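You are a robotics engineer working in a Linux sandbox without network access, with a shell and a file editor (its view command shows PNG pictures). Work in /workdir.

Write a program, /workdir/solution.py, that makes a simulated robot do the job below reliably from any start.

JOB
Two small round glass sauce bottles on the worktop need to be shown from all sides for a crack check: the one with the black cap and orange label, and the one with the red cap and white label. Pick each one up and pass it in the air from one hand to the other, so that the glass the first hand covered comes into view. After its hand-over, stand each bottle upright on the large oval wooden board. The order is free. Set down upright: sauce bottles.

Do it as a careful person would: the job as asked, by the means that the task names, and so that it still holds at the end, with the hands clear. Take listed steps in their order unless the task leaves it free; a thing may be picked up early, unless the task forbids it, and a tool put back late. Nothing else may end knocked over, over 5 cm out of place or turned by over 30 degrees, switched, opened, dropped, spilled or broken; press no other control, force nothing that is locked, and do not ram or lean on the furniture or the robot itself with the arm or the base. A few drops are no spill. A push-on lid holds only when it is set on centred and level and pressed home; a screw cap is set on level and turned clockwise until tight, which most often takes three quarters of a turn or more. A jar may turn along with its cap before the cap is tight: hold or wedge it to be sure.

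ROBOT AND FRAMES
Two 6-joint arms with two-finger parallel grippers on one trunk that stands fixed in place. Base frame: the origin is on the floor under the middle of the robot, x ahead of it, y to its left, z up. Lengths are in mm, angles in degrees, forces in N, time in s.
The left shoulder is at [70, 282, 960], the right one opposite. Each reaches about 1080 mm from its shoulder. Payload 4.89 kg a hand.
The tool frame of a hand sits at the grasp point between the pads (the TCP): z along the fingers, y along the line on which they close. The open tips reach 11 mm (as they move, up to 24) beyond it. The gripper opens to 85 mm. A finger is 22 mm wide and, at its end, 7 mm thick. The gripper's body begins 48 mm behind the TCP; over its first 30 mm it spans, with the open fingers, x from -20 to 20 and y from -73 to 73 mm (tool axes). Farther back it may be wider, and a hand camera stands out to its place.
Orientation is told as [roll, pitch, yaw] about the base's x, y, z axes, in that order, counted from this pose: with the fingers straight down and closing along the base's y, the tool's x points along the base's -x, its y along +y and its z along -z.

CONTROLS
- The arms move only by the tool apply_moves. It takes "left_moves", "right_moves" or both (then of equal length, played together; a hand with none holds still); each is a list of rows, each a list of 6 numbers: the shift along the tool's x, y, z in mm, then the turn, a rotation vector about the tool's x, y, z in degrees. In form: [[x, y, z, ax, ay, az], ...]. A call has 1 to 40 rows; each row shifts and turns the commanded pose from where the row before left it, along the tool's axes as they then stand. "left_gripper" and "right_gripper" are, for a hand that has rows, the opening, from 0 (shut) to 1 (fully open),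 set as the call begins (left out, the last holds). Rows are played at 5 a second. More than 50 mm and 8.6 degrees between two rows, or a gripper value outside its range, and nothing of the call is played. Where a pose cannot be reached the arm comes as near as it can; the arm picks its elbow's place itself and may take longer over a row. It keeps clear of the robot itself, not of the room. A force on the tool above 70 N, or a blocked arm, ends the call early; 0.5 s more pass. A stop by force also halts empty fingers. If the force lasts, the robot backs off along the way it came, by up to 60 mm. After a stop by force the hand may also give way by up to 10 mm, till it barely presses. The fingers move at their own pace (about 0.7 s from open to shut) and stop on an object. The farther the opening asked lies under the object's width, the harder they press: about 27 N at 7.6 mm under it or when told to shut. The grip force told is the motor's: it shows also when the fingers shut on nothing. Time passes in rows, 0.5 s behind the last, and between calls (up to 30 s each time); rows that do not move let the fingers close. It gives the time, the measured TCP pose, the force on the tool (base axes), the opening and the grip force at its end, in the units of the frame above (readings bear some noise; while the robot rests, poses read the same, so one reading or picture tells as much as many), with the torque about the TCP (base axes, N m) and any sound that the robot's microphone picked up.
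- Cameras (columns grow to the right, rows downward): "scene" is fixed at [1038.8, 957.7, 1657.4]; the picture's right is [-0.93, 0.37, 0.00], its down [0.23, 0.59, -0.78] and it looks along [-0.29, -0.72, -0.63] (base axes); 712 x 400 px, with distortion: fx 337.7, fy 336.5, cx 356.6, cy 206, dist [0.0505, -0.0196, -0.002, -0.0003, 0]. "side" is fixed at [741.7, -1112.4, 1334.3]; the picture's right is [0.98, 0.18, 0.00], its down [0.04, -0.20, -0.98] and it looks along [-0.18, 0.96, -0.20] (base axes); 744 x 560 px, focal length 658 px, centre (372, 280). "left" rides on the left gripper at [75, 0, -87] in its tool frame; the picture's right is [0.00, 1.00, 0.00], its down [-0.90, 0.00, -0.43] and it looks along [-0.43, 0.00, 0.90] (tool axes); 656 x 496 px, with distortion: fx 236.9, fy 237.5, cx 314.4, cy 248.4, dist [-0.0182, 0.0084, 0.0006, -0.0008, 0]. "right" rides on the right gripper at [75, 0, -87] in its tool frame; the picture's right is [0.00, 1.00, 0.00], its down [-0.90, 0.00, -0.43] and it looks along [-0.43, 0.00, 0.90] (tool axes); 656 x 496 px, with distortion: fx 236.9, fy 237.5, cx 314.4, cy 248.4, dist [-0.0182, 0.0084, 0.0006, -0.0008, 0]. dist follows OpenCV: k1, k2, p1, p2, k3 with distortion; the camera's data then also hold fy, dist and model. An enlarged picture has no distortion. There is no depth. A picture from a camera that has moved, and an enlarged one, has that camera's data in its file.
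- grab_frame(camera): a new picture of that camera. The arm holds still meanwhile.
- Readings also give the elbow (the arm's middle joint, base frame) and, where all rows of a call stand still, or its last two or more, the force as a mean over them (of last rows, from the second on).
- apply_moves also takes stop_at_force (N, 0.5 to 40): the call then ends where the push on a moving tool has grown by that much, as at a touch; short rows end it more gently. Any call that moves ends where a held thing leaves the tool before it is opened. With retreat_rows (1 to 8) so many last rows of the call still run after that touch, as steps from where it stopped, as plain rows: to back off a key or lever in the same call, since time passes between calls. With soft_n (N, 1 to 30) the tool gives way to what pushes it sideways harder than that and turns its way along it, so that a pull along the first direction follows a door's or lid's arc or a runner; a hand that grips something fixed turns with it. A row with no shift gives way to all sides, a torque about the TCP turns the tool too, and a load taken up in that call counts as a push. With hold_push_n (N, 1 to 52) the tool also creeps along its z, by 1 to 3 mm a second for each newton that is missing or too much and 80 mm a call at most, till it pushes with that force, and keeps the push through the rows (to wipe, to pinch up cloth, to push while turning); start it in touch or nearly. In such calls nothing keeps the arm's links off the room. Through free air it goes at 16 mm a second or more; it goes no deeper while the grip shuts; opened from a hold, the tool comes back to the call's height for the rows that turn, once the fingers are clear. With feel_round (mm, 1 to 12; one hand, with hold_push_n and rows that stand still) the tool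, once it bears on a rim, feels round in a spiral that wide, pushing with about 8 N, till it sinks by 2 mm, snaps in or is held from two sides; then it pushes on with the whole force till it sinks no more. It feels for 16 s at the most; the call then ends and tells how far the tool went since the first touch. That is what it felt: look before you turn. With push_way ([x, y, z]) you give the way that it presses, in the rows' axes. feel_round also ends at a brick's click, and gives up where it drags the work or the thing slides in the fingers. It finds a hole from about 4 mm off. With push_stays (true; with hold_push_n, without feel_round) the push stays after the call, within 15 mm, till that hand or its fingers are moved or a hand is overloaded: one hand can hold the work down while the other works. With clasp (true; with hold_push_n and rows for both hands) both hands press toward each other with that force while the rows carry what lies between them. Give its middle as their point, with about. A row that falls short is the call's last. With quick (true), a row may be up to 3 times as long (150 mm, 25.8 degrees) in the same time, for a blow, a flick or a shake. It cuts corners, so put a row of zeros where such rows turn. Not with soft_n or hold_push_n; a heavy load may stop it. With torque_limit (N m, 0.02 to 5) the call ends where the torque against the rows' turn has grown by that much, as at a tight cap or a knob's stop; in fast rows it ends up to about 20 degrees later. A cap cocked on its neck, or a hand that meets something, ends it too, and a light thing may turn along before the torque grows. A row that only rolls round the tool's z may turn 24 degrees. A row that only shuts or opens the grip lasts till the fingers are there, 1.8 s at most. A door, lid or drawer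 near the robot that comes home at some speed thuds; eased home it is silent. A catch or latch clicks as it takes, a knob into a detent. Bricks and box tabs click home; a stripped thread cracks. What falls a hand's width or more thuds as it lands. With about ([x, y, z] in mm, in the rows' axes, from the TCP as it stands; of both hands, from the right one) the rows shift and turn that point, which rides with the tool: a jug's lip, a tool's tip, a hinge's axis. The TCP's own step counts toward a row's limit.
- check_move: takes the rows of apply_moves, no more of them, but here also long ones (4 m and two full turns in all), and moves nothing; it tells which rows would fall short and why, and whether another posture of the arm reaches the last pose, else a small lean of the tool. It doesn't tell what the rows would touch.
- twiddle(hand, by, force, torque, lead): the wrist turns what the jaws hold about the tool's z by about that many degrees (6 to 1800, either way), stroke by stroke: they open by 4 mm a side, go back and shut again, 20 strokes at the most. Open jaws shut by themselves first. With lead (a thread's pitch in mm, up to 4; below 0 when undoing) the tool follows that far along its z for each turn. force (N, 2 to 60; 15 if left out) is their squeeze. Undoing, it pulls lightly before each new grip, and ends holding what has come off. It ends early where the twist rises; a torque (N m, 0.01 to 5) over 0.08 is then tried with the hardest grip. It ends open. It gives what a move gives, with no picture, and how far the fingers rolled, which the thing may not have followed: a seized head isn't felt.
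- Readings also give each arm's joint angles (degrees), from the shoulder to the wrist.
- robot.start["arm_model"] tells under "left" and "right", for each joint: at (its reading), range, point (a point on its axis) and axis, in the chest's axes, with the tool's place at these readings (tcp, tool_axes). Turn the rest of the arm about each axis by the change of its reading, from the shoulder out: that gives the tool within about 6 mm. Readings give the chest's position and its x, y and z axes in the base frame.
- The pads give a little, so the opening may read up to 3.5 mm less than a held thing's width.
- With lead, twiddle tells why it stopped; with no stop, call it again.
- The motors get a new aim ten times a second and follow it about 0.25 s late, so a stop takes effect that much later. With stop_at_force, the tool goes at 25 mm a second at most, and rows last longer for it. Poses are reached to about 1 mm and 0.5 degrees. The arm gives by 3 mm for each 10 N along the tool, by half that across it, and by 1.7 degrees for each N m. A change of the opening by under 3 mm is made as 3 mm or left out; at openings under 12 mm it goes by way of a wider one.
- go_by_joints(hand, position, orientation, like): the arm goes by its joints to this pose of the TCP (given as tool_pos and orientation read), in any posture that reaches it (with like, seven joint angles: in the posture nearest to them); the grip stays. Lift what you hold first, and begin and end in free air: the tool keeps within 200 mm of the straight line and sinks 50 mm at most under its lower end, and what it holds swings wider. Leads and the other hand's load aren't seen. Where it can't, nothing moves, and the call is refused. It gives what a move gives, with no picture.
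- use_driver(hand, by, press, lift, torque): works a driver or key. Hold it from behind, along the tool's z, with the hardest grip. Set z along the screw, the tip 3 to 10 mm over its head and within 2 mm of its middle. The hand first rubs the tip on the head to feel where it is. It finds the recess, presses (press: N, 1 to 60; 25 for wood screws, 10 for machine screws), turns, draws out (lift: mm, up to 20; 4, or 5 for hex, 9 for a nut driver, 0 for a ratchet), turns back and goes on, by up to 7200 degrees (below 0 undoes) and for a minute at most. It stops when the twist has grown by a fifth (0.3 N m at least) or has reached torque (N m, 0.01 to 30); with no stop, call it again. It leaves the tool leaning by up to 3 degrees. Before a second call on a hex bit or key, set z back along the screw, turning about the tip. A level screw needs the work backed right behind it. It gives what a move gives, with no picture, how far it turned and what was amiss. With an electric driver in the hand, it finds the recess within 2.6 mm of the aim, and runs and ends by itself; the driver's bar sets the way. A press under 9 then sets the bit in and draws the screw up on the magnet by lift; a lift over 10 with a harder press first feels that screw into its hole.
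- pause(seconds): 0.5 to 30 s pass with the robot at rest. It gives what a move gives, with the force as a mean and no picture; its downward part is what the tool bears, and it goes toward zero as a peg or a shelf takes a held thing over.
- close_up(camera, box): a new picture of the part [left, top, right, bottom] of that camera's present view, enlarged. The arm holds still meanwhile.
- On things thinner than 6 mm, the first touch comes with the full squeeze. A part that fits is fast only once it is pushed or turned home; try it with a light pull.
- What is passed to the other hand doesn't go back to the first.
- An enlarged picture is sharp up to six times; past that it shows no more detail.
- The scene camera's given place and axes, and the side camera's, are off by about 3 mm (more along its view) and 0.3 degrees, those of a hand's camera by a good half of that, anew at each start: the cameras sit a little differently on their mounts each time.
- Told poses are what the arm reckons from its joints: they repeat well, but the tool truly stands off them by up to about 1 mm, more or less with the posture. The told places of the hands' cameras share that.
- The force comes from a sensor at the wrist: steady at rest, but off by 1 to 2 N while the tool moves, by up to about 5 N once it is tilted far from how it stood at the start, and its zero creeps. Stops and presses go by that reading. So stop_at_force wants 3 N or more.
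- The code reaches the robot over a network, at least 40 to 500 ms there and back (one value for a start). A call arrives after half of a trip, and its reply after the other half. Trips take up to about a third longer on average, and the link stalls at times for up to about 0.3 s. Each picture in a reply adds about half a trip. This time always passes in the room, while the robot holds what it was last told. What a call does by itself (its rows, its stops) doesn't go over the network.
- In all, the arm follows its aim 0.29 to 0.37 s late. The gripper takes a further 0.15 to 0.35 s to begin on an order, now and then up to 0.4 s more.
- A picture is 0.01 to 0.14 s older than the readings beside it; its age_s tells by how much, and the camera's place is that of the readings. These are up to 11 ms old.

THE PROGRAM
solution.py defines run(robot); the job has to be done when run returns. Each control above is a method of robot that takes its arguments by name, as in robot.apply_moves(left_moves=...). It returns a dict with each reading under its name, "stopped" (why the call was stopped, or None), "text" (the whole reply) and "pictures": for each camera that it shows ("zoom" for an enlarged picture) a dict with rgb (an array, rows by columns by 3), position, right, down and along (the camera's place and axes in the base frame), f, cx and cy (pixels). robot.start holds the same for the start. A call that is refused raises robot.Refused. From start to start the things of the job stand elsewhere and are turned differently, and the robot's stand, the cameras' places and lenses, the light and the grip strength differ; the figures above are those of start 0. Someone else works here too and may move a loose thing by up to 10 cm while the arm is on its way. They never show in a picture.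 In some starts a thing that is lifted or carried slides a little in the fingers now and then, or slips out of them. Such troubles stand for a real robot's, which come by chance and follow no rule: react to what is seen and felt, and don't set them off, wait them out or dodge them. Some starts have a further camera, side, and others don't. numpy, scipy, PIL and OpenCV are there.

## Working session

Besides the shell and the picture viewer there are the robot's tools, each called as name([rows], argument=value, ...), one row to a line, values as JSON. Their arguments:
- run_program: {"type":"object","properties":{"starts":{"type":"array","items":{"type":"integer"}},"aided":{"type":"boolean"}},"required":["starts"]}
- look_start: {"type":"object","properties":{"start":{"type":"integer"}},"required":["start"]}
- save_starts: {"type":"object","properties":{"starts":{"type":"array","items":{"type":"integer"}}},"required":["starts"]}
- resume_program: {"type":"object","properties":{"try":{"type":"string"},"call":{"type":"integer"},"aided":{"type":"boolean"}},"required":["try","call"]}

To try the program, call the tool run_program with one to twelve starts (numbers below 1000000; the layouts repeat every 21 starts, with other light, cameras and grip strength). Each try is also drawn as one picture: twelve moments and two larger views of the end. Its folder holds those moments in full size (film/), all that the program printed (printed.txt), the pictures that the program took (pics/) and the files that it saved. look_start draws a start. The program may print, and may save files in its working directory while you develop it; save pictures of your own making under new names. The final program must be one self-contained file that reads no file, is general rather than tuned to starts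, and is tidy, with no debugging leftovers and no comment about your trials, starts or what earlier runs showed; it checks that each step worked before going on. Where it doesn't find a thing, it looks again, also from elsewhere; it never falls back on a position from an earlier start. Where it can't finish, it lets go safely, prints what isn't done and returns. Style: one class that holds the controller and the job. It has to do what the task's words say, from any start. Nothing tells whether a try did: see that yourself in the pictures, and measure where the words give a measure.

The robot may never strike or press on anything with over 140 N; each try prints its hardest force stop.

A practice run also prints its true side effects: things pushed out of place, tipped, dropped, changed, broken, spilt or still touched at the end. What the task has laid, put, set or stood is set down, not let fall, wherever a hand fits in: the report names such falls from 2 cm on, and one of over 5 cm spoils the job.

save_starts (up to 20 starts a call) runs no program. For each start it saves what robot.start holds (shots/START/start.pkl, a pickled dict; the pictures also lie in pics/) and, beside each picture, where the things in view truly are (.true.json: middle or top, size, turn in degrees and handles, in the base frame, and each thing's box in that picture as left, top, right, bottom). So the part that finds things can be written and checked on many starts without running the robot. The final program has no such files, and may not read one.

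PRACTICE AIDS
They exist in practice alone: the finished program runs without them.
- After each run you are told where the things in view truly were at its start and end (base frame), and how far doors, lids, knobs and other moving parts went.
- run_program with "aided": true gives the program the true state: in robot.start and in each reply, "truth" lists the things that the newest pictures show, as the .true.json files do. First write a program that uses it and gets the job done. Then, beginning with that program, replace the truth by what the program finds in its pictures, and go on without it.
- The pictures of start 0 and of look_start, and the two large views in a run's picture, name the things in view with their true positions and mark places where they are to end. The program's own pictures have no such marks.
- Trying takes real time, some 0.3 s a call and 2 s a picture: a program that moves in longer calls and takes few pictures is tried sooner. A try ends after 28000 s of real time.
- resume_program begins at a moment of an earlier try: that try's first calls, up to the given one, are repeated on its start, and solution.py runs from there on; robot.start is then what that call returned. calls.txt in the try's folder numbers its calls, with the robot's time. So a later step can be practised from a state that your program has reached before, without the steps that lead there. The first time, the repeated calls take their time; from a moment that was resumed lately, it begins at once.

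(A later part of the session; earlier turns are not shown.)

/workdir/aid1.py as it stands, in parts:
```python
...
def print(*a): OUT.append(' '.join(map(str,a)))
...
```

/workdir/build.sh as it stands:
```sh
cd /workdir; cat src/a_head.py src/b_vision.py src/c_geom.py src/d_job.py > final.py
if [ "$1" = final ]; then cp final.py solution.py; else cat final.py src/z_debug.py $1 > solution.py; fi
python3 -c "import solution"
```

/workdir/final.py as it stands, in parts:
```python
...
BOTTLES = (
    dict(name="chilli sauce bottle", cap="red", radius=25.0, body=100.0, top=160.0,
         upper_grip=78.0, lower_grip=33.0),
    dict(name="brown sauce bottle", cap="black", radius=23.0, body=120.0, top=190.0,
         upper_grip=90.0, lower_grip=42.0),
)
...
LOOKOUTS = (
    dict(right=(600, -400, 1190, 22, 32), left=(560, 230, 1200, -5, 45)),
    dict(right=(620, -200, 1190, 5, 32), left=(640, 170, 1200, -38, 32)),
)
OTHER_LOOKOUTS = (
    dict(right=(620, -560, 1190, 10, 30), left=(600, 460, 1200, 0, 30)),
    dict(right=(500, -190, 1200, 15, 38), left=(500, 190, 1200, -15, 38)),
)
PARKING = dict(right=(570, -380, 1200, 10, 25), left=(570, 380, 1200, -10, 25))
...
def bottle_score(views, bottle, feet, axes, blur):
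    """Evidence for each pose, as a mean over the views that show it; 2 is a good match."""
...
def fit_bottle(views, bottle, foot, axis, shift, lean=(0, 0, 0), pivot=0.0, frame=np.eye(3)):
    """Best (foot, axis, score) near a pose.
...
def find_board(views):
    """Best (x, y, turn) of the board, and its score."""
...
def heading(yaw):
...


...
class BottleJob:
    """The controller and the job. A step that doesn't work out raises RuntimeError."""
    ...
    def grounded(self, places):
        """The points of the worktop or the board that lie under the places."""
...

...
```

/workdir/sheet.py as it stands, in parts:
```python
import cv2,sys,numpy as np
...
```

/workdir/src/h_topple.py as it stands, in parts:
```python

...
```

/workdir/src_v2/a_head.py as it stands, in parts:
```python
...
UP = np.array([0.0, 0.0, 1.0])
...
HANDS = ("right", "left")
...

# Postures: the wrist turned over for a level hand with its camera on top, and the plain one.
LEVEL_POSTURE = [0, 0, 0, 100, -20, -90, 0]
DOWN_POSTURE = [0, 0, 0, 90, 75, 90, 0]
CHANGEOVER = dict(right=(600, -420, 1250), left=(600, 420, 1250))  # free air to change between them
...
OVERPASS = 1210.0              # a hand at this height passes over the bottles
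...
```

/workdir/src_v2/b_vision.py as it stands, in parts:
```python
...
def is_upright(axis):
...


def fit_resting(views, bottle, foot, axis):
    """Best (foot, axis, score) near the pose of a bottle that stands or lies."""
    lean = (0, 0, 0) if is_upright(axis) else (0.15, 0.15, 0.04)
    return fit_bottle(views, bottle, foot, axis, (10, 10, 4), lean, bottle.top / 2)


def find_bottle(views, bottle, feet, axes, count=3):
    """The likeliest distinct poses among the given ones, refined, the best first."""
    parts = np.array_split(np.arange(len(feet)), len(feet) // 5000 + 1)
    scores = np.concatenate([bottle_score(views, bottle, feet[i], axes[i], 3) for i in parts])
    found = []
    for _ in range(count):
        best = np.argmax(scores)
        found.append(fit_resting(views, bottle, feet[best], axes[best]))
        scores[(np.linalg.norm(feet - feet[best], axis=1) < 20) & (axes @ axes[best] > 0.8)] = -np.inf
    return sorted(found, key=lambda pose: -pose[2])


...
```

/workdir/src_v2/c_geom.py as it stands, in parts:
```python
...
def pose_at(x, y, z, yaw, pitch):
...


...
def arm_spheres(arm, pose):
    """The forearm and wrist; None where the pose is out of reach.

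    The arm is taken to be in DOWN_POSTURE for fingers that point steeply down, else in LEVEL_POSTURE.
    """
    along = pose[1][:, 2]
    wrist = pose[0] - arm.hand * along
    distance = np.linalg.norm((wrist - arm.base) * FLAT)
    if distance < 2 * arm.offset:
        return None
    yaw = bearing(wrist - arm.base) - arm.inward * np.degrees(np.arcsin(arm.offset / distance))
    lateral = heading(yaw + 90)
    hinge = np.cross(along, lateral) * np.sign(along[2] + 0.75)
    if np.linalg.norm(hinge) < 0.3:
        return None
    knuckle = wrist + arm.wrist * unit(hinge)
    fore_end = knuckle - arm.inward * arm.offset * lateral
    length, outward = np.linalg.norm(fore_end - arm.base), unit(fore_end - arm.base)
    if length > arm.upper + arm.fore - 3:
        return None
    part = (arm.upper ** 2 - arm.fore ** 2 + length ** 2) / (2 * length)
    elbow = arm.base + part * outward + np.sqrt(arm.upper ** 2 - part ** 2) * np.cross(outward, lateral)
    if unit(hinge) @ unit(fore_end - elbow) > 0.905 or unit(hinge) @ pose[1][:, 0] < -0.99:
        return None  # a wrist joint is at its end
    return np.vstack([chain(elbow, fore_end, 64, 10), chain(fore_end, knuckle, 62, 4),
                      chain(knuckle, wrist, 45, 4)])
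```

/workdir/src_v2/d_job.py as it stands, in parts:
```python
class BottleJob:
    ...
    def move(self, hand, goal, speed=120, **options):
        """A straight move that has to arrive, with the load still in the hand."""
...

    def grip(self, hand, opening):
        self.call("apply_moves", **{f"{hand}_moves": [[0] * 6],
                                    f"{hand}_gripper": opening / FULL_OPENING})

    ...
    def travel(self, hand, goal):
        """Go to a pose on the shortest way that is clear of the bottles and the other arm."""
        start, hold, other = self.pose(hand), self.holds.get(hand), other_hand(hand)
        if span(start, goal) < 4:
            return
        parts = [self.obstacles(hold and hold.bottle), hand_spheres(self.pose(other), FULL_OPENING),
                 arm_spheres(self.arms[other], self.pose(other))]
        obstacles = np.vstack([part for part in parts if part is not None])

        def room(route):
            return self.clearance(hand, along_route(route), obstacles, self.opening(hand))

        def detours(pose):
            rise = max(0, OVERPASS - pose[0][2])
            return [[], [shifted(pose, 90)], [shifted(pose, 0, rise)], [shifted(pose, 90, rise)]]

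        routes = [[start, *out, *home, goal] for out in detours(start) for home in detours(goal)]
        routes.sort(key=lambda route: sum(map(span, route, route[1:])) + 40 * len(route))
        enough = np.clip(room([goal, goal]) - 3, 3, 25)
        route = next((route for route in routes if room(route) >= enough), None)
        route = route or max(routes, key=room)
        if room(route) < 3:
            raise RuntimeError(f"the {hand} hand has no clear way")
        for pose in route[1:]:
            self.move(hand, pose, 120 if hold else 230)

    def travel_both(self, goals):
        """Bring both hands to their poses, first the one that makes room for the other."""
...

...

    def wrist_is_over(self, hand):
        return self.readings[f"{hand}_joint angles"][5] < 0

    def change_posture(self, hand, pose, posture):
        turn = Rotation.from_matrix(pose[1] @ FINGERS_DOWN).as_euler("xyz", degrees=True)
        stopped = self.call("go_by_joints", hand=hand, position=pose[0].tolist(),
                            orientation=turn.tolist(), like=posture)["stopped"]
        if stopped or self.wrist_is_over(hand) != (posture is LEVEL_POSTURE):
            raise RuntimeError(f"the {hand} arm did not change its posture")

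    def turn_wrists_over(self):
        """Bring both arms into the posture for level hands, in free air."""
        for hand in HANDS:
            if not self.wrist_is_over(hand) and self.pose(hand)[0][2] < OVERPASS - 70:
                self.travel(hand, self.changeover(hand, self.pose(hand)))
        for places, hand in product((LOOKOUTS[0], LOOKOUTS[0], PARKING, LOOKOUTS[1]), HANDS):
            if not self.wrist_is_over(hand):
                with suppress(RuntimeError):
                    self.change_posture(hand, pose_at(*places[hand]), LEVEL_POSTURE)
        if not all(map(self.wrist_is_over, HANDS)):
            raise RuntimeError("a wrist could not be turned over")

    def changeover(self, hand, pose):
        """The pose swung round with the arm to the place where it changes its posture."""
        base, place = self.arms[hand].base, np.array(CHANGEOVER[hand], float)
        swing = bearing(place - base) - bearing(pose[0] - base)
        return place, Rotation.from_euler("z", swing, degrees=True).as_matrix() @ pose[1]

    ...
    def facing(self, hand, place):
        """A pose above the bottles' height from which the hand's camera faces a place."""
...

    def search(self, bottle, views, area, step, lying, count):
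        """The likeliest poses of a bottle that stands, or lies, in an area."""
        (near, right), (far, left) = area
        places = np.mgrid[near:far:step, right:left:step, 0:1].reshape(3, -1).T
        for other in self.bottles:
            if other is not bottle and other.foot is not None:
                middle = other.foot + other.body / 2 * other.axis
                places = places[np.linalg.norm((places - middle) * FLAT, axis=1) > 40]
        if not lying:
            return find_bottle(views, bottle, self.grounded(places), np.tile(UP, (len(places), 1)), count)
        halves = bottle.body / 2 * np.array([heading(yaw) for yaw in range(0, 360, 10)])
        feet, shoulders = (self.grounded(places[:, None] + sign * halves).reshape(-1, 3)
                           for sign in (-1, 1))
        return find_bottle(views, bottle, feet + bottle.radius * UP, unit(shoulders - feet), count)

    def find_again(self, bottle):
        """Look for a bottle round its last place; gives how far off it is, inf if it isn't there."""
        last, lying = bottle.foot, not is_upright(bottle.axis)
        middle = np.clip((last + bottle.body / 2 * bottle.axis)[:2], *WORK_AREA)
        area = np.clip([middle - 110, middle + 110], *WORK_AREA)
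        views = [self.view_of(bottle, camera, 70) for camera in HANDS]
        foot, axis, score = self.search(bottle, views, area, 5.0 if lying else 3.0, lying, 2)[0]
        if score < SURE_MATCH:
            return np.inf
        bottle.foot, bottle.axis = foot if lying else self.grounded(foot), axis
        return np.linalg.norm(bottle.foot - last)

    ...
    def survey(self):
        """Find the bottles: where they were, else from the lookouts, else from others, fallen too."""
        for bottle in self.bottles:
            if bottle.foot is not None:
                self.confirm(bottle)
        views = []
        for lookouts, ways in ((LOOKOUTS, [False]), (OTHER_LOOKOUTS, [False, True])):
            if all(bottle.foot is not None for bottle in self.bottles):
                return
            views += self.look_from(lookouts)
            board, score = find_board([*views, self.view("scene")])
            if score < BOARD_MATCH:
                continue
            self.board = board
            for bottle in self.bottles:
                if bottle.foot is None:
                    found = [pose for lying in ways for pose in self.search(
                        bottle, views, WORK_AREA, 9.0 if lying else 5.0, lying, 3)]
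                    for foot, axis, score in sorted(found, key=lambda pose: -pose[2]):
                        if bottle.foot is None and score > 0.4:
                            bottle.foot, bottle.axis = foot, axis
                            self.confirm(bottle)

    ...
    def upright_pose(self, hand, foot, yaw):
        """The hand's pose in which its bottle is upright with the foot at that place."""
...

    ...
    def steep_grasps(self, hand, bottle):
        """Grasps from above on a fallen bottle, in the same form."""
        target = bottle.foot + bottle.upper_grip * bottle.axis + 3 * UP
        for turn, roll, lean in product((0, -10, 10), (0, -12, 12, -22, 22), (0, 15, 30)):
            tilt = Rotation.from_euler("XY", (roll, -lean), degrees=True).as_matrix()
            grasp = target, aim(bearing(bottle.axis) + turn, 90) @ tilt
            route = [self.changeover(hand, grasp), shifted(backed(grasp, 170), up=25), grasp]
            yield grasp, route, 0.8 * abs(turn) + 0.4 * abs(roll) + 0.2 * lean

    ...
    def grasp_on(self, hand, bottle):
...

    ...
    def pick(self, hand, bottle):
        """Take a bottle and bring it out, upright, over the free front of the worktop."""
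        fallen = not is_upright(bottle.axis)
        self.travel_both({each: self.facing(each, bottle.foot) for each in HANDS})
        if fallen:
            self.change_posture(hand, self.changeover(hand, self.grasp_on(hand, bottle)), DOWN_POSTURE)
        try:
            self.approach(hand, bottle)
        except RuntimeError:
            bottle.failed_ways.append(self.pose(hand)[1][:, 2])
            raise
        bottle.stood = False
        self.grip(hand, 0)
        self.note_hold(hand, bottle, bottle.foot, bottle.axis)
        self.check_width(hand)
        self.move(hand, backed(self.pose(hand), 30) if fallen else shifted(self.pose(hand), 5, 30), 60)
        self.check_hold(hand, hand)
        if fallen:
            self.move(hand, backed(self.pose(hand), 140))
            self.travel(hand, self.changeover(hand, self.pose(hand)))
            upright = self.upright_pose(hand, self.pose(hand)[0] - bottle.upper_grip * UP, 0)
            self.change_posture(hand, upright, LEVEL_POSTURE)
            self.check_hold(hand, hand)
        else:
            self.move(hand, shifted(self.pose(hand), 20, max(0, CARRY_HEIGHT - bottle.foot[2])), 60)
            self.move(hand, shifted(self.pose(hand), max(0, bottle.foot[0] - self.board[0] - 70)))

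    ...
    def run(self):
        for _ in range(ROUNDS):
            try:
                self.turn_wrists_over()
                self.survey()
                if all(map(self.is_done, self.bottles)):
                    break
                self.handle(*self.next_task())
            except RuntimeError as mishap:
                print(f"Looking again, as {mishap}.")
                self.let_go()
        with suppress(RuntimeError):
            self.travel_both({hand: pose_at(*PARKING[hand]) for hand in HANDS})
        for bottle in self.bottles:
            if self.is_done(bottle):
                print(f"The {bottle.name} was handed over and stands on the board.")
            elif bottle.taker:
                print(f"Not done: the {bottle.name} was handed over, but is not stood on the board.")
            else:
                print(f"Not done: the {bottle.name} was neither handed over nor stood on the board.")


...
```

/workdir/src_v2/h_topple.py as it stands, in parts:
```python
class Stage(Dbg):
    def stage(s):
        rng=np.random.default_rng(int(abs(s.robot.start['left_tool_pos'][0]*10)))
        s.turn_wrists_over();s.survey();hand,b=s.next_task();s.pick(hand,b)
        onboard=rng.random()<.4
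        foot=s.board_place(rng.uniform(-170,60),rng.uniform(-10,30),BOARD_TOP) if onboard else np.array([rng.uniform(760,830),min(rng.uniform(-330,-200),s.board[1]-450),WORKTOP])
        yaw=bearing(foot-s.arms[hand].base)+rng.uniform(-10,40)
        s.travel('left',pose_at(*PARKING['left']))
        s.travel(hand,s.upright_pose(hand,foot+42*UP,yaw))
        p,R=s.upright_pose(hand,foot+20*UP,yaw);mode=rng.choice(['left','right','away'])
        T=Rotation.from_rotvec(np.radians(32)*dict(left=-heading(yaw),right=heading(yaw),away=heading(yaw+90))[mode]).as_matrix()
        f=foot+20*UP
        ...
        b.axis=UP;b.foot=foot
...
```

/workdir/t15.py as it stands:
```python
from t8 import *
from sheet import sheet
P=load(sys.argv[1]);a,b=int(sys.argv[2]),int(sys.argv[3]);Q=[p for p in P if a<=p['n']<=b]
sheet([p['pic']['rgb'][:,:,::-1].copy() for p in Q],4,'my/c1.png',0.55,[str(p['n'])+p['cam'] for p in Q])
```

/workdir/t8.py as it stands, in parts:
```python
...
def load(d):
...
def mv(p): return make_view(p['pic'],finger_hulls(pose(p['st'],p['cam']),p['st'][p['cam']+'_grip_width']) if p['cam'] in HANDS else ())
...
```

```bash
cd /workdir && python3 - <<'E'
import re
p='src/a_head.py';s=open(p).read()
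a=s.index('\n# Postures:');b=s.index('FULL_OPENING')
s=s[:a]+'''# An arm has two postures: the plain one for fingers that point down, and with the wrist rolled
# over for a level hand with its camera on top. At a place in free air, these aims (yaw toward the
# other arm, pitch) lead from the first to the second.
ROLLING_PLACE = dict(right=(600, -420, 1230), left=(600, 420, 1230))
ROLLING_AIMS = ((166, 90), (46, 90), (46, -15), (0, 0))

'''+s[b:]
open(p,'w').write(s)

p='src/d_job.py';s=open(p).read()
a=s.index('    def wrist_is_over');b=s.index('    def changeover')
s=s[:a]+'''    def wrist_is_over(self, hand):
        return self.readings[f"{hand}_joint angles"][5] < 0

    def roll_wrist(self, hand, over):
        """Change to the posture for a level hand (over) or to the plain one."""
        if self.wrist_is_over(hand) == over:
            return
        poses = [pose_at(*ROLLING_PLACE[hand], self.arms[hand].inward * yaw, pitch)
                 for yaw, pitch in ROLLING_AIMS][::1 if over else -1]
        if self.pose(hand)[0][2] < OVERPASS - 70 or not over:
            self.travel(hand, self.swung_home(hand, self.pose(hand)) if over else poses[0])
        for pose in poses:
            self.move(hand, pose, 200)
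        if self.wrist_is_over(hand) != over:
            raise RuntimeError(f"the {hand} arm did not change its posture")

'''+s[b:]
s=s.replace('''    def changeover(self, hand, pose):
        """The pose swung round with the arm to the place where it changes its posture."""
        base, place = self.arms[hand].base, np.array(CHANGEOVER[hand], float)''','''    def swung_home(self, hand, pose):
        """The pose swung round with the arm to the place where it rolls its wrist."""
        base, place = self.arms[hand].base, np.array(ROLLING_PLACE[hand], float)''')
s=s.replace('route = [self.changeover(hand, grasp),','route = [self.swung_home(hand, grasp),')
s=s.replace('''            self.change_posture(hand, self.changeover(hand, self.grasp_on(hand, bottle)), DOWN_POSTURE)
''','''            self.roll_wrist(hand, over=False)
            self.move(hand, self.swung_home(hand, self.grasp_on(hand, bottle)), 230)
''')
s=s.replace('''            self.travel(hand, self.changeover(hand, self.pose(hand)))
            upright = self.upright_pose(hand, self.pose(hand)[0] - bottle.upper_grip * UP, 0)
            self.change_posture(hand, upright, LEVEL_POSTURE)
''','''            self.roll_wrist(hand, over=True)
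''')
s=s.replace('''                self.turn_wrists_over()
''','''                for hand in HANDS:
                    self.roll_wrist(hand, over=True)
''')
open(p,'w').write(s)
p='src/c_geom.py';s=open(p).read()
s=s.replace('distance < 2 * arm.offset','distance < 1.4 * arm.offset')
s=s.replace('The arm is taken to be in DOWN_POSTURE for fingers that point steeply down, else in LEVEL_POSTURE.','The wrist is taken to be rolled over unless the fingers point steeply down.')
open(p,'w').write(s)
p='src/h_topple.py';s=open(p).read()
s=s.replace("s.turn_wrists_over();","s.roll_wrist('right',True);s.roll_wrist('left',True);")
open(p,'w').write(s)
E
sh build.sh; python3 - <<'E'
import sys;sys.path.insert(0,'/workdir')
import os;os.chdir('/workdir')
from t8 import *
for d in ('runs/012_start0','runs/012_start1','runs/012_start2'):
    P=load(d);print(d,[(p['n'],p['cam'][0],p['tag'][:9]) for p in P if 'look_from' in p['tag']][:24])
    print([ (t['name'],t['centre'],t.get('tilt'),t.get('yaw')) for t in P[-1]['truth'] or [] if 'sauce' in t['name']])
E
grep -n "staged" runs/012_start0/log.txt
```

```text
runs/012_start0 [(3, 'r', 'look_from'), (4, 'l', 'look_from'), (7, 'r', 'look_from'), (8, 'l', 'look_from'), (50, 'r', 'look_from'), (51, 'l', 'look_from'), (54, 'r', 'look_from'), (55, 'l', 'look_from'), (59, 'r', 'look_from'), (60, 'l', 'look_from'), (63, 'r', 'look_from'), (64, 'l', 'look_from'), (76, 'r', 'look_from'), (77, 'l', 'look_from'), (80, 'r', 'look_from'), (81, 'l', 'look_from'), (85, 'r', 'look_from'), (86, 'l', 'look_from'), (89, 'r', 'look_from'), (90, 'l', 'look_from'), (102, 'r', 'look_from'), (103, 'l', 'look_from'), (106, 'r', 'look_from'), (107, 'l', 'look_from')]
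[('brown sauce bottle', [688.0, -16.0, 948.0], 90, -56.0), ('chilli sauce bottle', [790.0, 348.0, 1006.0], 0, -86.0)]
runs/012_start1 [(3, 'r', 'look_from'), (4, 'l', 'look_from'), (7, 'r', 'look_from'), (8, 'l', 'look_from'), (50, 'r', 'look_from'), (51, 'l', 'look_from'), (54, 'r', 'look_from'), (55, 'l', 'look_from'), (59, 'r', 'look_from'), (60, 'l', 'look_from'), (63, 'r', 'look_from'), (64, 'l', 'look_from'), (104, 'r', 'look_from'), (105, 'l', 'look_from'), (108, 'r', 'look_from'), (109, 'l', 'look_from'), (121, 'r', 'look_from'), (122, 'l', 'look_from'), (125, 'r', 'look_from'), (126, 'l', 'look_from'), (209, 'r', 'look_from'), (210, 'l', 'look_from'), (213, 'r', 'look_from'), (214, 'l', 'look_from')]
[('brown sauce bottle', [597.0, 424.0, 949.0], 90, 9.0), ('chilli sauce bottle', [1024.0, -73.0, 980.0], 0, -92.0)]
runs/012_start2 [(3, 'r', 'look_from'), (4, 'l', 'look_from'), (7, 'r', 'look_from'), (8, 'l', 'look_from'), (50, 'r', 'look_from'), (51, 'l', 'look_from'), (54, 'r', 'look_from'), (55, 'l', 'look_from'), (66, 'r', 'look_from'), (67, 'l', 'look_from'), (70, 'r', 'look_from'), (71, 'l', 'look_from')]
[('brown sauce bottle', [735.0, -79.0, 978.0], 90, 120.0), ('chilli sauce bottle', [1026.0, -128.0, 980.0], 0, 52.0)]
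42:=== staged
```

```bash
cd /workdir && python3 t15.py runs/012_start0 50 64 && cat > t16.py <<'E'
from t8 import *
import time
def truth(p,name):
    t=[t for t in p['truth'] or [] if name in t['name']]
    return t[0] if t else None
for d,a,b in (('runs/012_start0',50,64),('runs/012_start1',50,64),('runs/012_start1',104,126),('runs/012_start1',209,226),('runs/012_start2',50,56),('runs/012_start2',66,72)):
    P=[p for p in load(d) if a<=p['n']<=b and 'look_from' in p['tag']]
    T=[truth(p,'brown') for p in P];print(d,len(P),[ (t['centre'],t['yaw'],t['tilt']) for t in T if t][:1]);
    t=[t for t in T if t][0]
print(t)
E
python3 t16.py
```

```text
runs/012_start0 8 [([688.0, -17.0, 948.0], -73.0, 90)]
runs/012_start1 8 [([621.0, 162.0, 949.0], -18.0, 90)]
runs/012_start1 8 [([610.0, 417.0, 949.0], 6.0, 90)]
runs/012_start1 5 [([608.0, 416.0, 949.0], 10.0, 90)]
runs/012_start2 4 [([734.0, -77.0, 949.0], -55.0, 90)]
runs/012_start2 4 [([734.0, -77.0, 949.0], -55.0, 90)]
{'name': 'brown sauce bottle', 'centre': [734.0, -77.0, 949.0], 'size': [46.0, 46.0, 190.0], 'yaw': -55.0, 'tilt': 90, 'foot_top_z': [926.0, 972.0]}
```

View /workdir/my/c1.png

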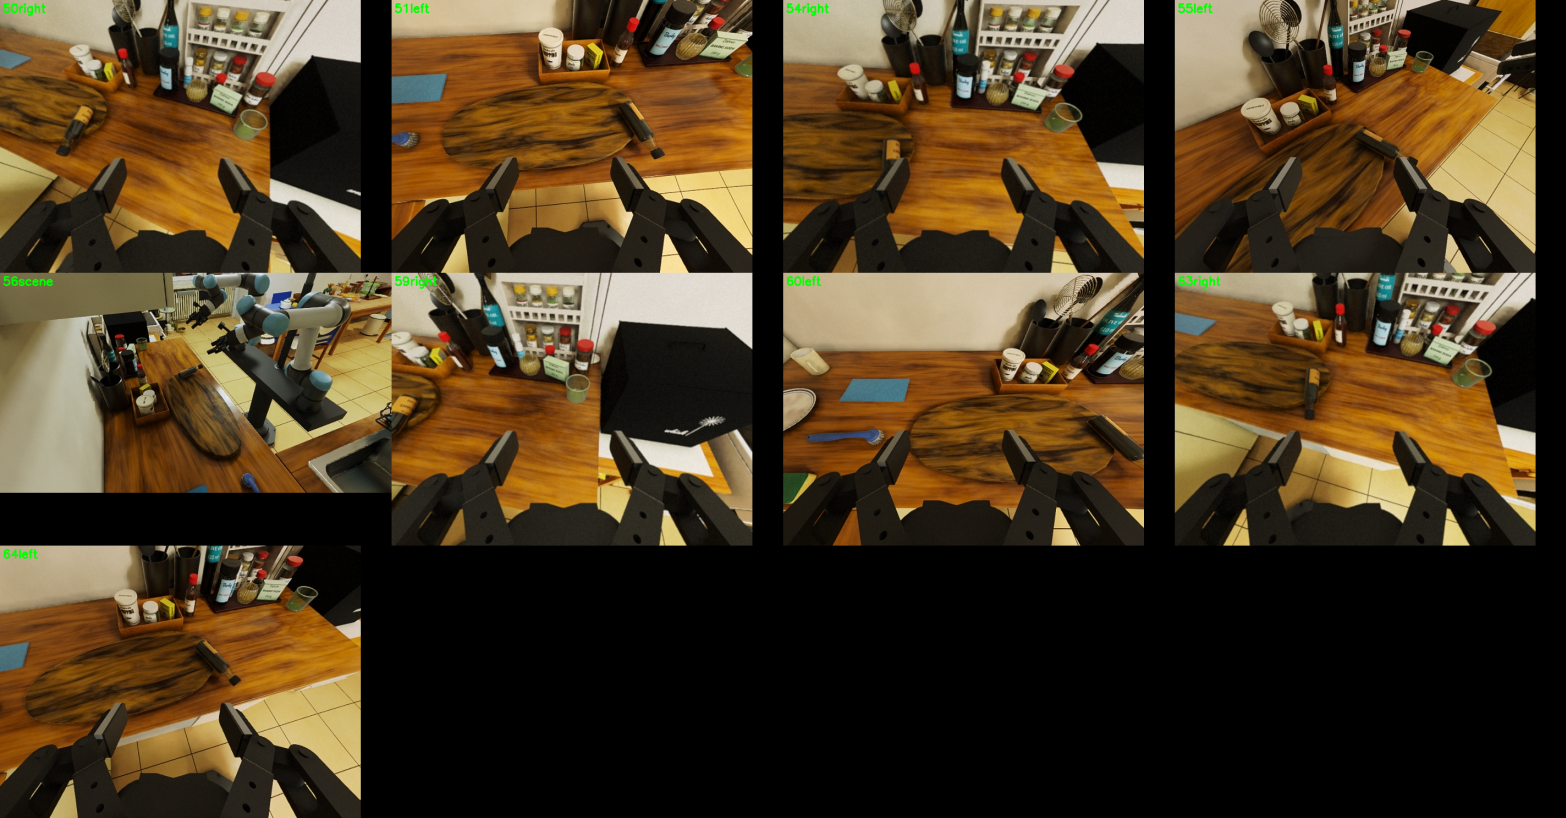

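```bash
cd /workdir && cat > t16.py <<'E'
from t8 import *
import final,time
def truth(p,name):
    t=[t for t in p['truth'] or [] if name in t['name']]
    return t[0] if t else None
J=BottleJob.__new__(BottleJob);J.bottles=[SimpleNamespace(**s,foot=None,axis=None) for s in BOTTLES];B=J.bottles[1]
for d,a,b in (('runs/012_start0',50,64),('runs/012_start1',50,64),('runs/012_start1',104,126),('runs/012_start2',50,72)):
    P=[p for p in load(d) if a<=p['n']<=b and 'look_from' in p['tag']]
    t=[truth(p,'brown') for p in P if truth(p,'brown')][0];V=[mv(p) for p in P];J.board=find_board(V)[0]
    print(d,t['centre'],J.board.round())
    places=J.grounded(np.mgrid[560:1110:9,-650:650:9,0:1].reshape(3,-1).T)
    axes=np.array([heading(y) for y in range(0,360,10)])
    feet=(places[:,None]+B.radius*UP-B.body/2*axes).reshape(-1,3);axes=np.tile(axes,(len(places),1))
    for blur in (3,5):
        t0=time.time()
        parts=np.array_split(np.arange(len(feet)),len(feet)//5000+1)
        sc=np.concatenate([bottle_score(V,B,feet[i],axes[i],blur) for i in parts]);out=[]
        for k in range(5):
            i=np.argmax(sc);f,ax,s=fit_bottle(V,B,feet[i],axes[i],(10,10,12),(0.15,0.15,0.15),B.top/2)
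            out.append('%.2f>%.2f e%.0f'%(sc[i],s,np.linalg.norm(f+95*ax-t['centre'])))
            sc[(np.linalg.norm(feet-feet[i],axis=1)<30)&(axes@axes[i]>.8)]=-9
        print('  ',blur,out,'%.0fs'%(time.time()-t0))
E
python3 t16.py
```

```text
runs/012_start0 [688.0, -17.0, 948.0] [749. 270.   2.]
   3 ['2.01>2.07 e3', '0.26>0.07 e453', '0.24>1.76 e8', '0.20>0.25 e637', '0.19>-0.04 e476'] 50s
   5 ['2.12>2.07 e3', '0.61>0.07 e453', '0.59>0.26 e240', '0.53>0.03 e140', '0.50>-0.03 e259'] 61s
runs/012_start1 [621.0, 162.0, 949.0] [711. 257.   1.]
   3 ['2.45>2.37 e2', '1.23>1.25 e17', '0.94>0.91 e1', '0.50>0.33 e61', '0.36>0.02 e161'] 49s
   5 ['2.65>2.37 e2', '1.48>1.25 e17', '1.28>0.91 e1', '0.80>0.02 e161', '0.74>0.33 e61'] 58s
runs/012_start1 [610.0, 417.0, 949.0] [709. 257.  -0.]
   3 ['2.51>3.04 e3', '2.04>3.07 e3', '1.94>1.68 e1', '0.84>1.24 e35', '0.78>0.49 e161'] 71s
   5 ['2.82>3.04 e3', '2.55>3.07 e3', '2.26>1.68 e1', '1.26>1.24 e35', '1.05>1.59 e16'] 67s
runs/012_start2 [734.0, -77.0, 949.0] [766. 180.  -0.]
   3 ['1.63>2.08 e3', '1.52>2.17 e768', '0.66>0.44 e7', '0.56>1.95 e9', '0.45>0.52 e558'] 58s
   5 ['1.90>2.17 e768', '1.81>2.08 e3', '0.91>0.44 e7', '0.87>-0.15 e695', '0.75>1.95 e9'] 59s
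```

```bash
cd /workdir && python3 - <<'E'
p='src/d_job.py';s=open(p).read()
a=s.index('        if not lying:\n            return find_bottle');b=s.index('    def find_again')
s=s[:a]+'''        feet, axes = self.grounded(places), np.tile(UP, (len(places), 1))
        if lying:
            ways = np.array([heading(yaw) for yaw in range(0, 360, 12)])
            feet = (feet[:, None] + bottle.radius * UP - bottle.body / 2 * ways).reshape(-1, 3)
            axes = np.tile(ways, (len(places), 1))
        return find_bottle(views, bottle, feet, axes, max(3, 0.4 * step), count)

'''+s[b:]
s=s.replace("9.0 if lying else 5.0","12.0 if lying else 5.0").replace("5.0 if lying else 3.0","8.0 if lying else 3.0")
s=s.replace('''        routes = [[start, *out, *home, goal] for out in detours(start) for home in detours(goal)]
''','''        routes = [[start, *out, *via, *home, goal] for out, via, home in product(
            detours(start), ([], [pose_at(*PARKING[hand])]), detours(goal))]
''')
open(p,'w').write(s)
p='src/b_vision.py';s=open(p).read()
s=s.replace('''    lean = (0, 0, 0) if is_upright(axis) else (0.15, 0.15, 0.04)
    return fit_bottle(views, bottle, foot, axis, (10, 10, 4), lean, bottle.top / 2)
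''','''    if is_upright(axis):
        return fit_bottle(views, bottle, foot, axis, (10, 10, 4))
    return fit_bottle(views, bottle, foot, axis, (10, 10, 12), (0.15, 0.15, 0.15), bottle.top / 2)
''')
s=s.replace("def find_bottle(views, bottle, feet, axes, count=3):","def find_bottle(views, bottle, feet, axes, blur, count):").replace("feet[i], axes[i], 3)","feet[i], axes[i], blur)")
open(p,'w').write(s)
E
sh build.sh; cat > t17.py <<'E'
# offline: can both hands always get between facing poses, lookouts and parking?
import pickle,sys
from final import *
st=pickle.load(open('shots/0/start.pkl','rb'))
class F(BottleJob):
    def pose(s,h,r=None): return s.P[h]
    def opening(s,h): return 85.
    def move(s,h,g,*a,**k): s.P[h]=g;s.n+=1
J=F(SimpleNamespace(start=st));rng=np.random.default_rng(int(sys.argv[1]));J.n=0
J.P={h:pose_at(*PARKING[h]) for h in HANDS};bad=0;last=None
for i in range(400):
    k=rng.random()
    if k<.65:
        t=np.array([rng.uniform(560,1110),rng.uniform(-650,650),900]);g={h:J.facing(h,t) for h in HANDS};name=t[:2].round()
    else:
        j=rng.integers(5);L=[*LOOKOUTS,*OTHER_LOOKOUTS,PARKING][j];g={h:pose_at(*L[h]) for h in HANDS};name=j
    try: J.travel_both(g)
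    except RuntimeError as e: print(last,'->',name,e);bad+=1;J.P=g
    if k<.2:
        h=HANDS[rng.integers(2)]
        try: J.travel(h,pose_at(*ROLLING_PLACE[h],0,0))
        except RuntimeError as e: print(name,'-> roll',e);bad+=1
    last=name
print(bad,J.n)
E
time python3 t17.py 0
```

```text
0 868
real	0m16.913s
user	0m17.058s
sys	0m0.044s
```

run_program(starts=[201,202,203,204], aided=true)

```text
start 201: the program ran to its end; ended at 216 s after 113 calls; force stops 0; side effects: none; picture: runs/016_start201/film.png
truly, at the start (base frame, mm): brown sauce bottle middle [987.0, -41.0, 995.0], turned 46.0 degrees; olive wood board middle [714.0, 303.0, 913.0], turned 177.0 degrees; chilli sauce bottle middle [930.0, -175.0, 980.0], turned 36.0 degrees
truly, at the end (base frame, mm): brown sauce bottle middle [697.0, 211.0, 1021.0], turned 129.0 degrees; olive wood board middle [714.0, 303.0, 913.0], turned 177.0 degrees; chilli sauce bottle middle [768.0, 367.0, 1006.0], turned 132.0 degrees
The chilli sauce bottle was handed over and stands on the board.
The brown sauce bottle was handed over and stands on the board.

start 202: the program ran to its end; ended at 218 s after 113 calls; force stops 0; side effects: none; picture: runs/016_start202/film.png
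truly, at the start (base frame, mm): brown sauce bottle middle [882.0, -114.0, 995.0], turned -77.0 degrees; olive wood board middle [750.0, 280.0, 913.0], turned -177.0 degrees; chilli sauce bottle middle [961.0, -97.0, 980.0], turned -91.0 degrees
truly, at the end (base frame, mm): brown sauce bottle middle [794.0, 347.0, 1021.0], turned 17.0 degrees; olive wood board middle [750.0, 280.0, 913.0], turned -177.0 degrees; chilli sauce bottle middle [746.0, 182.0, 1006.0], turned -8.0 degrees
The chilli sauce bottle was handed over and stands on the board.
The brown sauce bottle was handed over and stands on the board.

start 203: the program ran to its end; ended at 211 s after 113 calls; force stops 0; side effects: none; picture: runs/016_start203/film.png
truly, at the start (base frame, mm): brown sauce bottle middle [870.0, -194.0, 995.0], turned 29.0 degrees; olive wood board middle [750.0, 230.0, 913.0], turned -177.0 degrees; chilli sauce bottle middle [998.0, -107.0, 980.0], turned -114.0 degrees
truly, at the end (base frame, mm): brown sauce bottle middle [791.0, 300.0, 1021.0], turned 120.0 degrees; olive wood board middle [750.0, 230.0, 913.0], turned -177.0 degrees; chilli sauce bottle middle [740.0, 138.0, 1006.0], turned -30.0 degrees
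The chilli sauce bottle was handed over and stands on the board.
The brown sauce bottle was handed over and stands on the board.

start 204: the program ran to its end; ended at 320 s after 137 calls; force stops 0; side effects: none; picture: runs/016_start204/film.png
truly, at the start (base frame, mm): brown sauce bottle middle [892.0, -271.0, 995.0], turned -138.0 degrees; olive wood board middle [741.0, 221.0, 913.0], turned 2.0 degrees; chilli sauce bottle middle [984.0, -162.0, 980.0], turned 113.0 degrees
truly, at the end (base frame, mm): brown sauce bottle middle [791.0, 295.0, 1021.0], turned -43.0 degrees; olive wood board middle [741.0, 221.0, 913.0], turned 2.0 degrees; chilli sauce bottle middle [728.0, 135.0, 1006.0], turned -161.0 degrees; dish brush middle [730.0, 720.0, 920.0], turned -90.0 degrees
Looking again, as the chilli sauce bottle has slid down in the right hand.
The chilli sauce bottle was handed over and stands on the board.
The brown sauce bottle was handed over and stands on the board.
```

```bash
cd /workdir && python3 an.py runs/016_* && sh build.sh src/h_topple.py
```

```text
016_start204 slide 43 travel/hand_over R br 90->94 ; slide 81 pick R ch 78->99 ; the chilli sauce bottle has slid down in the right hand
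approach/pick 9 e10@202 z-3..2 s2.57@203 med2.9 lean0
board 12 e13@204 z0..0 s0.26@202 med0.4 lean0
check_hold/hand_over 16 e9@202 z-4..1 s2.08@204 med2.4 lean1
check_hold/pick 9 e11@202 z-5..2 s2.19@202 med2.5 lean0
check_hold/stand_on_board 8 e7@201 z-3..3 s2.00@203 med2.5 lean1
false find_again/approach 14 max 0.93@204
false find_again/confirm 14 max 1.25@202
false survey 16 max 0.29@202
find_again/approach 22 e4@202 z-3..1 s2.38@202 med3.4 lean0
find_again/confirm 26 e5@202 z-4..3 s2.31@202 med3.6 lean0
survey 8 e3@201 z-2..2 s1.83@202 med2.1 lean0
```

run_program(starts=[0,1,2,3], aided=true)

```text
start 0: the program ran to its end; ended at 375 s after 178 calls; force stops 0; side effects: none; picture: runs/017_start0/film.png
truly, at the start (base frame, mm): brown sauce bottle middle [865.0, -184.0, 995.0], turned -145.0 degrees; olive wood board middle [750.0, 280.0, 913.0], turned -177.0 degrees; chilli sauce bottle middle [1006.0, -28.0, 980.0], turned -179.0 degrees
truly, at the end (base frame, mm): brown sauce bottle middle [789.0, 347.0, 1021.0], turned 166.0 degrees; olive wood board middle [750.0, 280.0, 913.0], turned -177.0 degrees; chilli sauce bottle middle [736.0, 185.0, 1006.0], turned -99.0 degrees
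truly, parts that move: near trolley drawer slides from 0 (shut) to 288 (open) mm: 0 at the start, 0 to 0 on the way, 0 at the end; far trolley drawer slides from 0 (shut) to 288 (open) mm: 0 at the start, 0 to 0 on the way, 0 at the end
staged black [772,111,926] yaw 32 left
The chilli sauce bottle was handed over and stands on the board.
The brown sauce bottle was handed over and stands on the board.

start 1: the program ran to its end; ended at 520 s after 251 calls; force stops 0; side effects: none; picture: runs/017_start1/film.png
truly, at the start (base frame, mm): brown sauce bottle middle [832.0, -121.0, 995.0], turned -125.0 degrees; olive wood board middle [704.0, 261.0, 913.0], turned 2.0 degrees; chilli sauce bottle middle [1024.0, -73.0, 980.0], turned -92.0 degrees
truly, at the end (base frame, mm): brown sauce bottle middle [601.0, 420.0, 1021.0], turned -173.0 degrees; olive wood board middle [704.0, 261.0, 913.0], turned 2.0 degrees; chilli sauce bottle middle [1024.0, -73.0, 980.0], turned -92.0 degrees
staged black [728,257,926] yaw 40 right
Looking again, as there is no room for the hand-over.
Looking again, as the left hand has no clear way.
Looking again, as the left hand has no clear way.
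Looking again, as the left hand has no clear way.
Looking again, as the left hand has no clear way.
Looking again, as the left hand has no clear way.
Looking again, as the left hand has no clear way.
Looking again, as the left hand has no clear way.
Looking again, as the left hand has no clear way.
Looking again, as the left hand has no clear way.
Looking again, as the left hand has no clear way.
Looking again, as the left hand has no clear way.
Not done: the chilli sauce bottle was neither handed over nor stood on the board.
Not done: the brown sauce bottle was neither handed over nor stood on the board.

start 2: the program ran to its end; ended at 437 s after 183 calls; force stops 0; side effects: none; picture: runs/017_start2/film.png
truly, at the start (base frame, mm): brown sauce bottle middle [940.0, -211.0, 995.0], turned -165.0 degrees; olive wood board middle [767.0, 184.0, 913.0], turned -179.0 degrees; chilli sauce bottle middle [1026.0, -128.0, 980.0], turned 52.0 degrees
truly, at the end (base frame, mm): brown sauce bottle middle [812.0, 254.0, 1021.0], turned 160.0 degrees; olive wood board middle [767.0, 184.0, 913.0], turned -179.0 degrees; chilli sauce bottle middle [748.0, 94.0, 1006.0], turned 131.0 degrees
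staged black [788,56,926] yaw 56 left
The chilli sauce bottle was handed over and stands on the board.
The brown sauce bottle was handed over and stands on the board.

start 3: the program ran to its end; ended at 197 s after 83 calls; force stops 0; side effects: brown sauce bottle tipped; picture: runs/017_start3/film.png
truly, at the start (base frame, mm): brown sauce bottle middle [942.0, -104.0, 995.0], turned -164.0 degrees; olive wood board middle [695.0, 233.0, 913.0], turned -6.0 degrees; chilli sauce bottle middle [1056.0, -66.0, 980.0], turned -170.0 degrees
truly, at the end (base frame, mm): brown sauce bottle middle [757.0, 87.0, 949.0], turned -42.0 degrees; olive wood board middle [695.0, 233.0, 913.0], turned -6.0 degrees; chilli sauce bottle middle [1056.0, -66.0, 980.0], turned -170.0 degrees
staged black [731,268,926] yaw 71 left
Looking again, as the left hand did not arrive: out of reach.
Looking again, as the left hand has no clear way.
Looking again, as the left hand has no clear way.
Looking again, as the left hand has no clear way.
Looking again, as the left hand has no clear way.
Looking again, as the left hand has no clear way.
Looking again, as the left hand has no clear way.
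Looking again, as the left hand has no clear way.
Looking again, as the left hand has no clear way.
Looking again, as the left hand has no clear way.
Looking again, as the left hand has no clear way.
Looking again, as the left hand has no clear way.
Not done: the chilli sauce bottle was neither handed over nor stood on the board.
Not done: the brown sauce bottle was neither handed over nor stood on the board.
```

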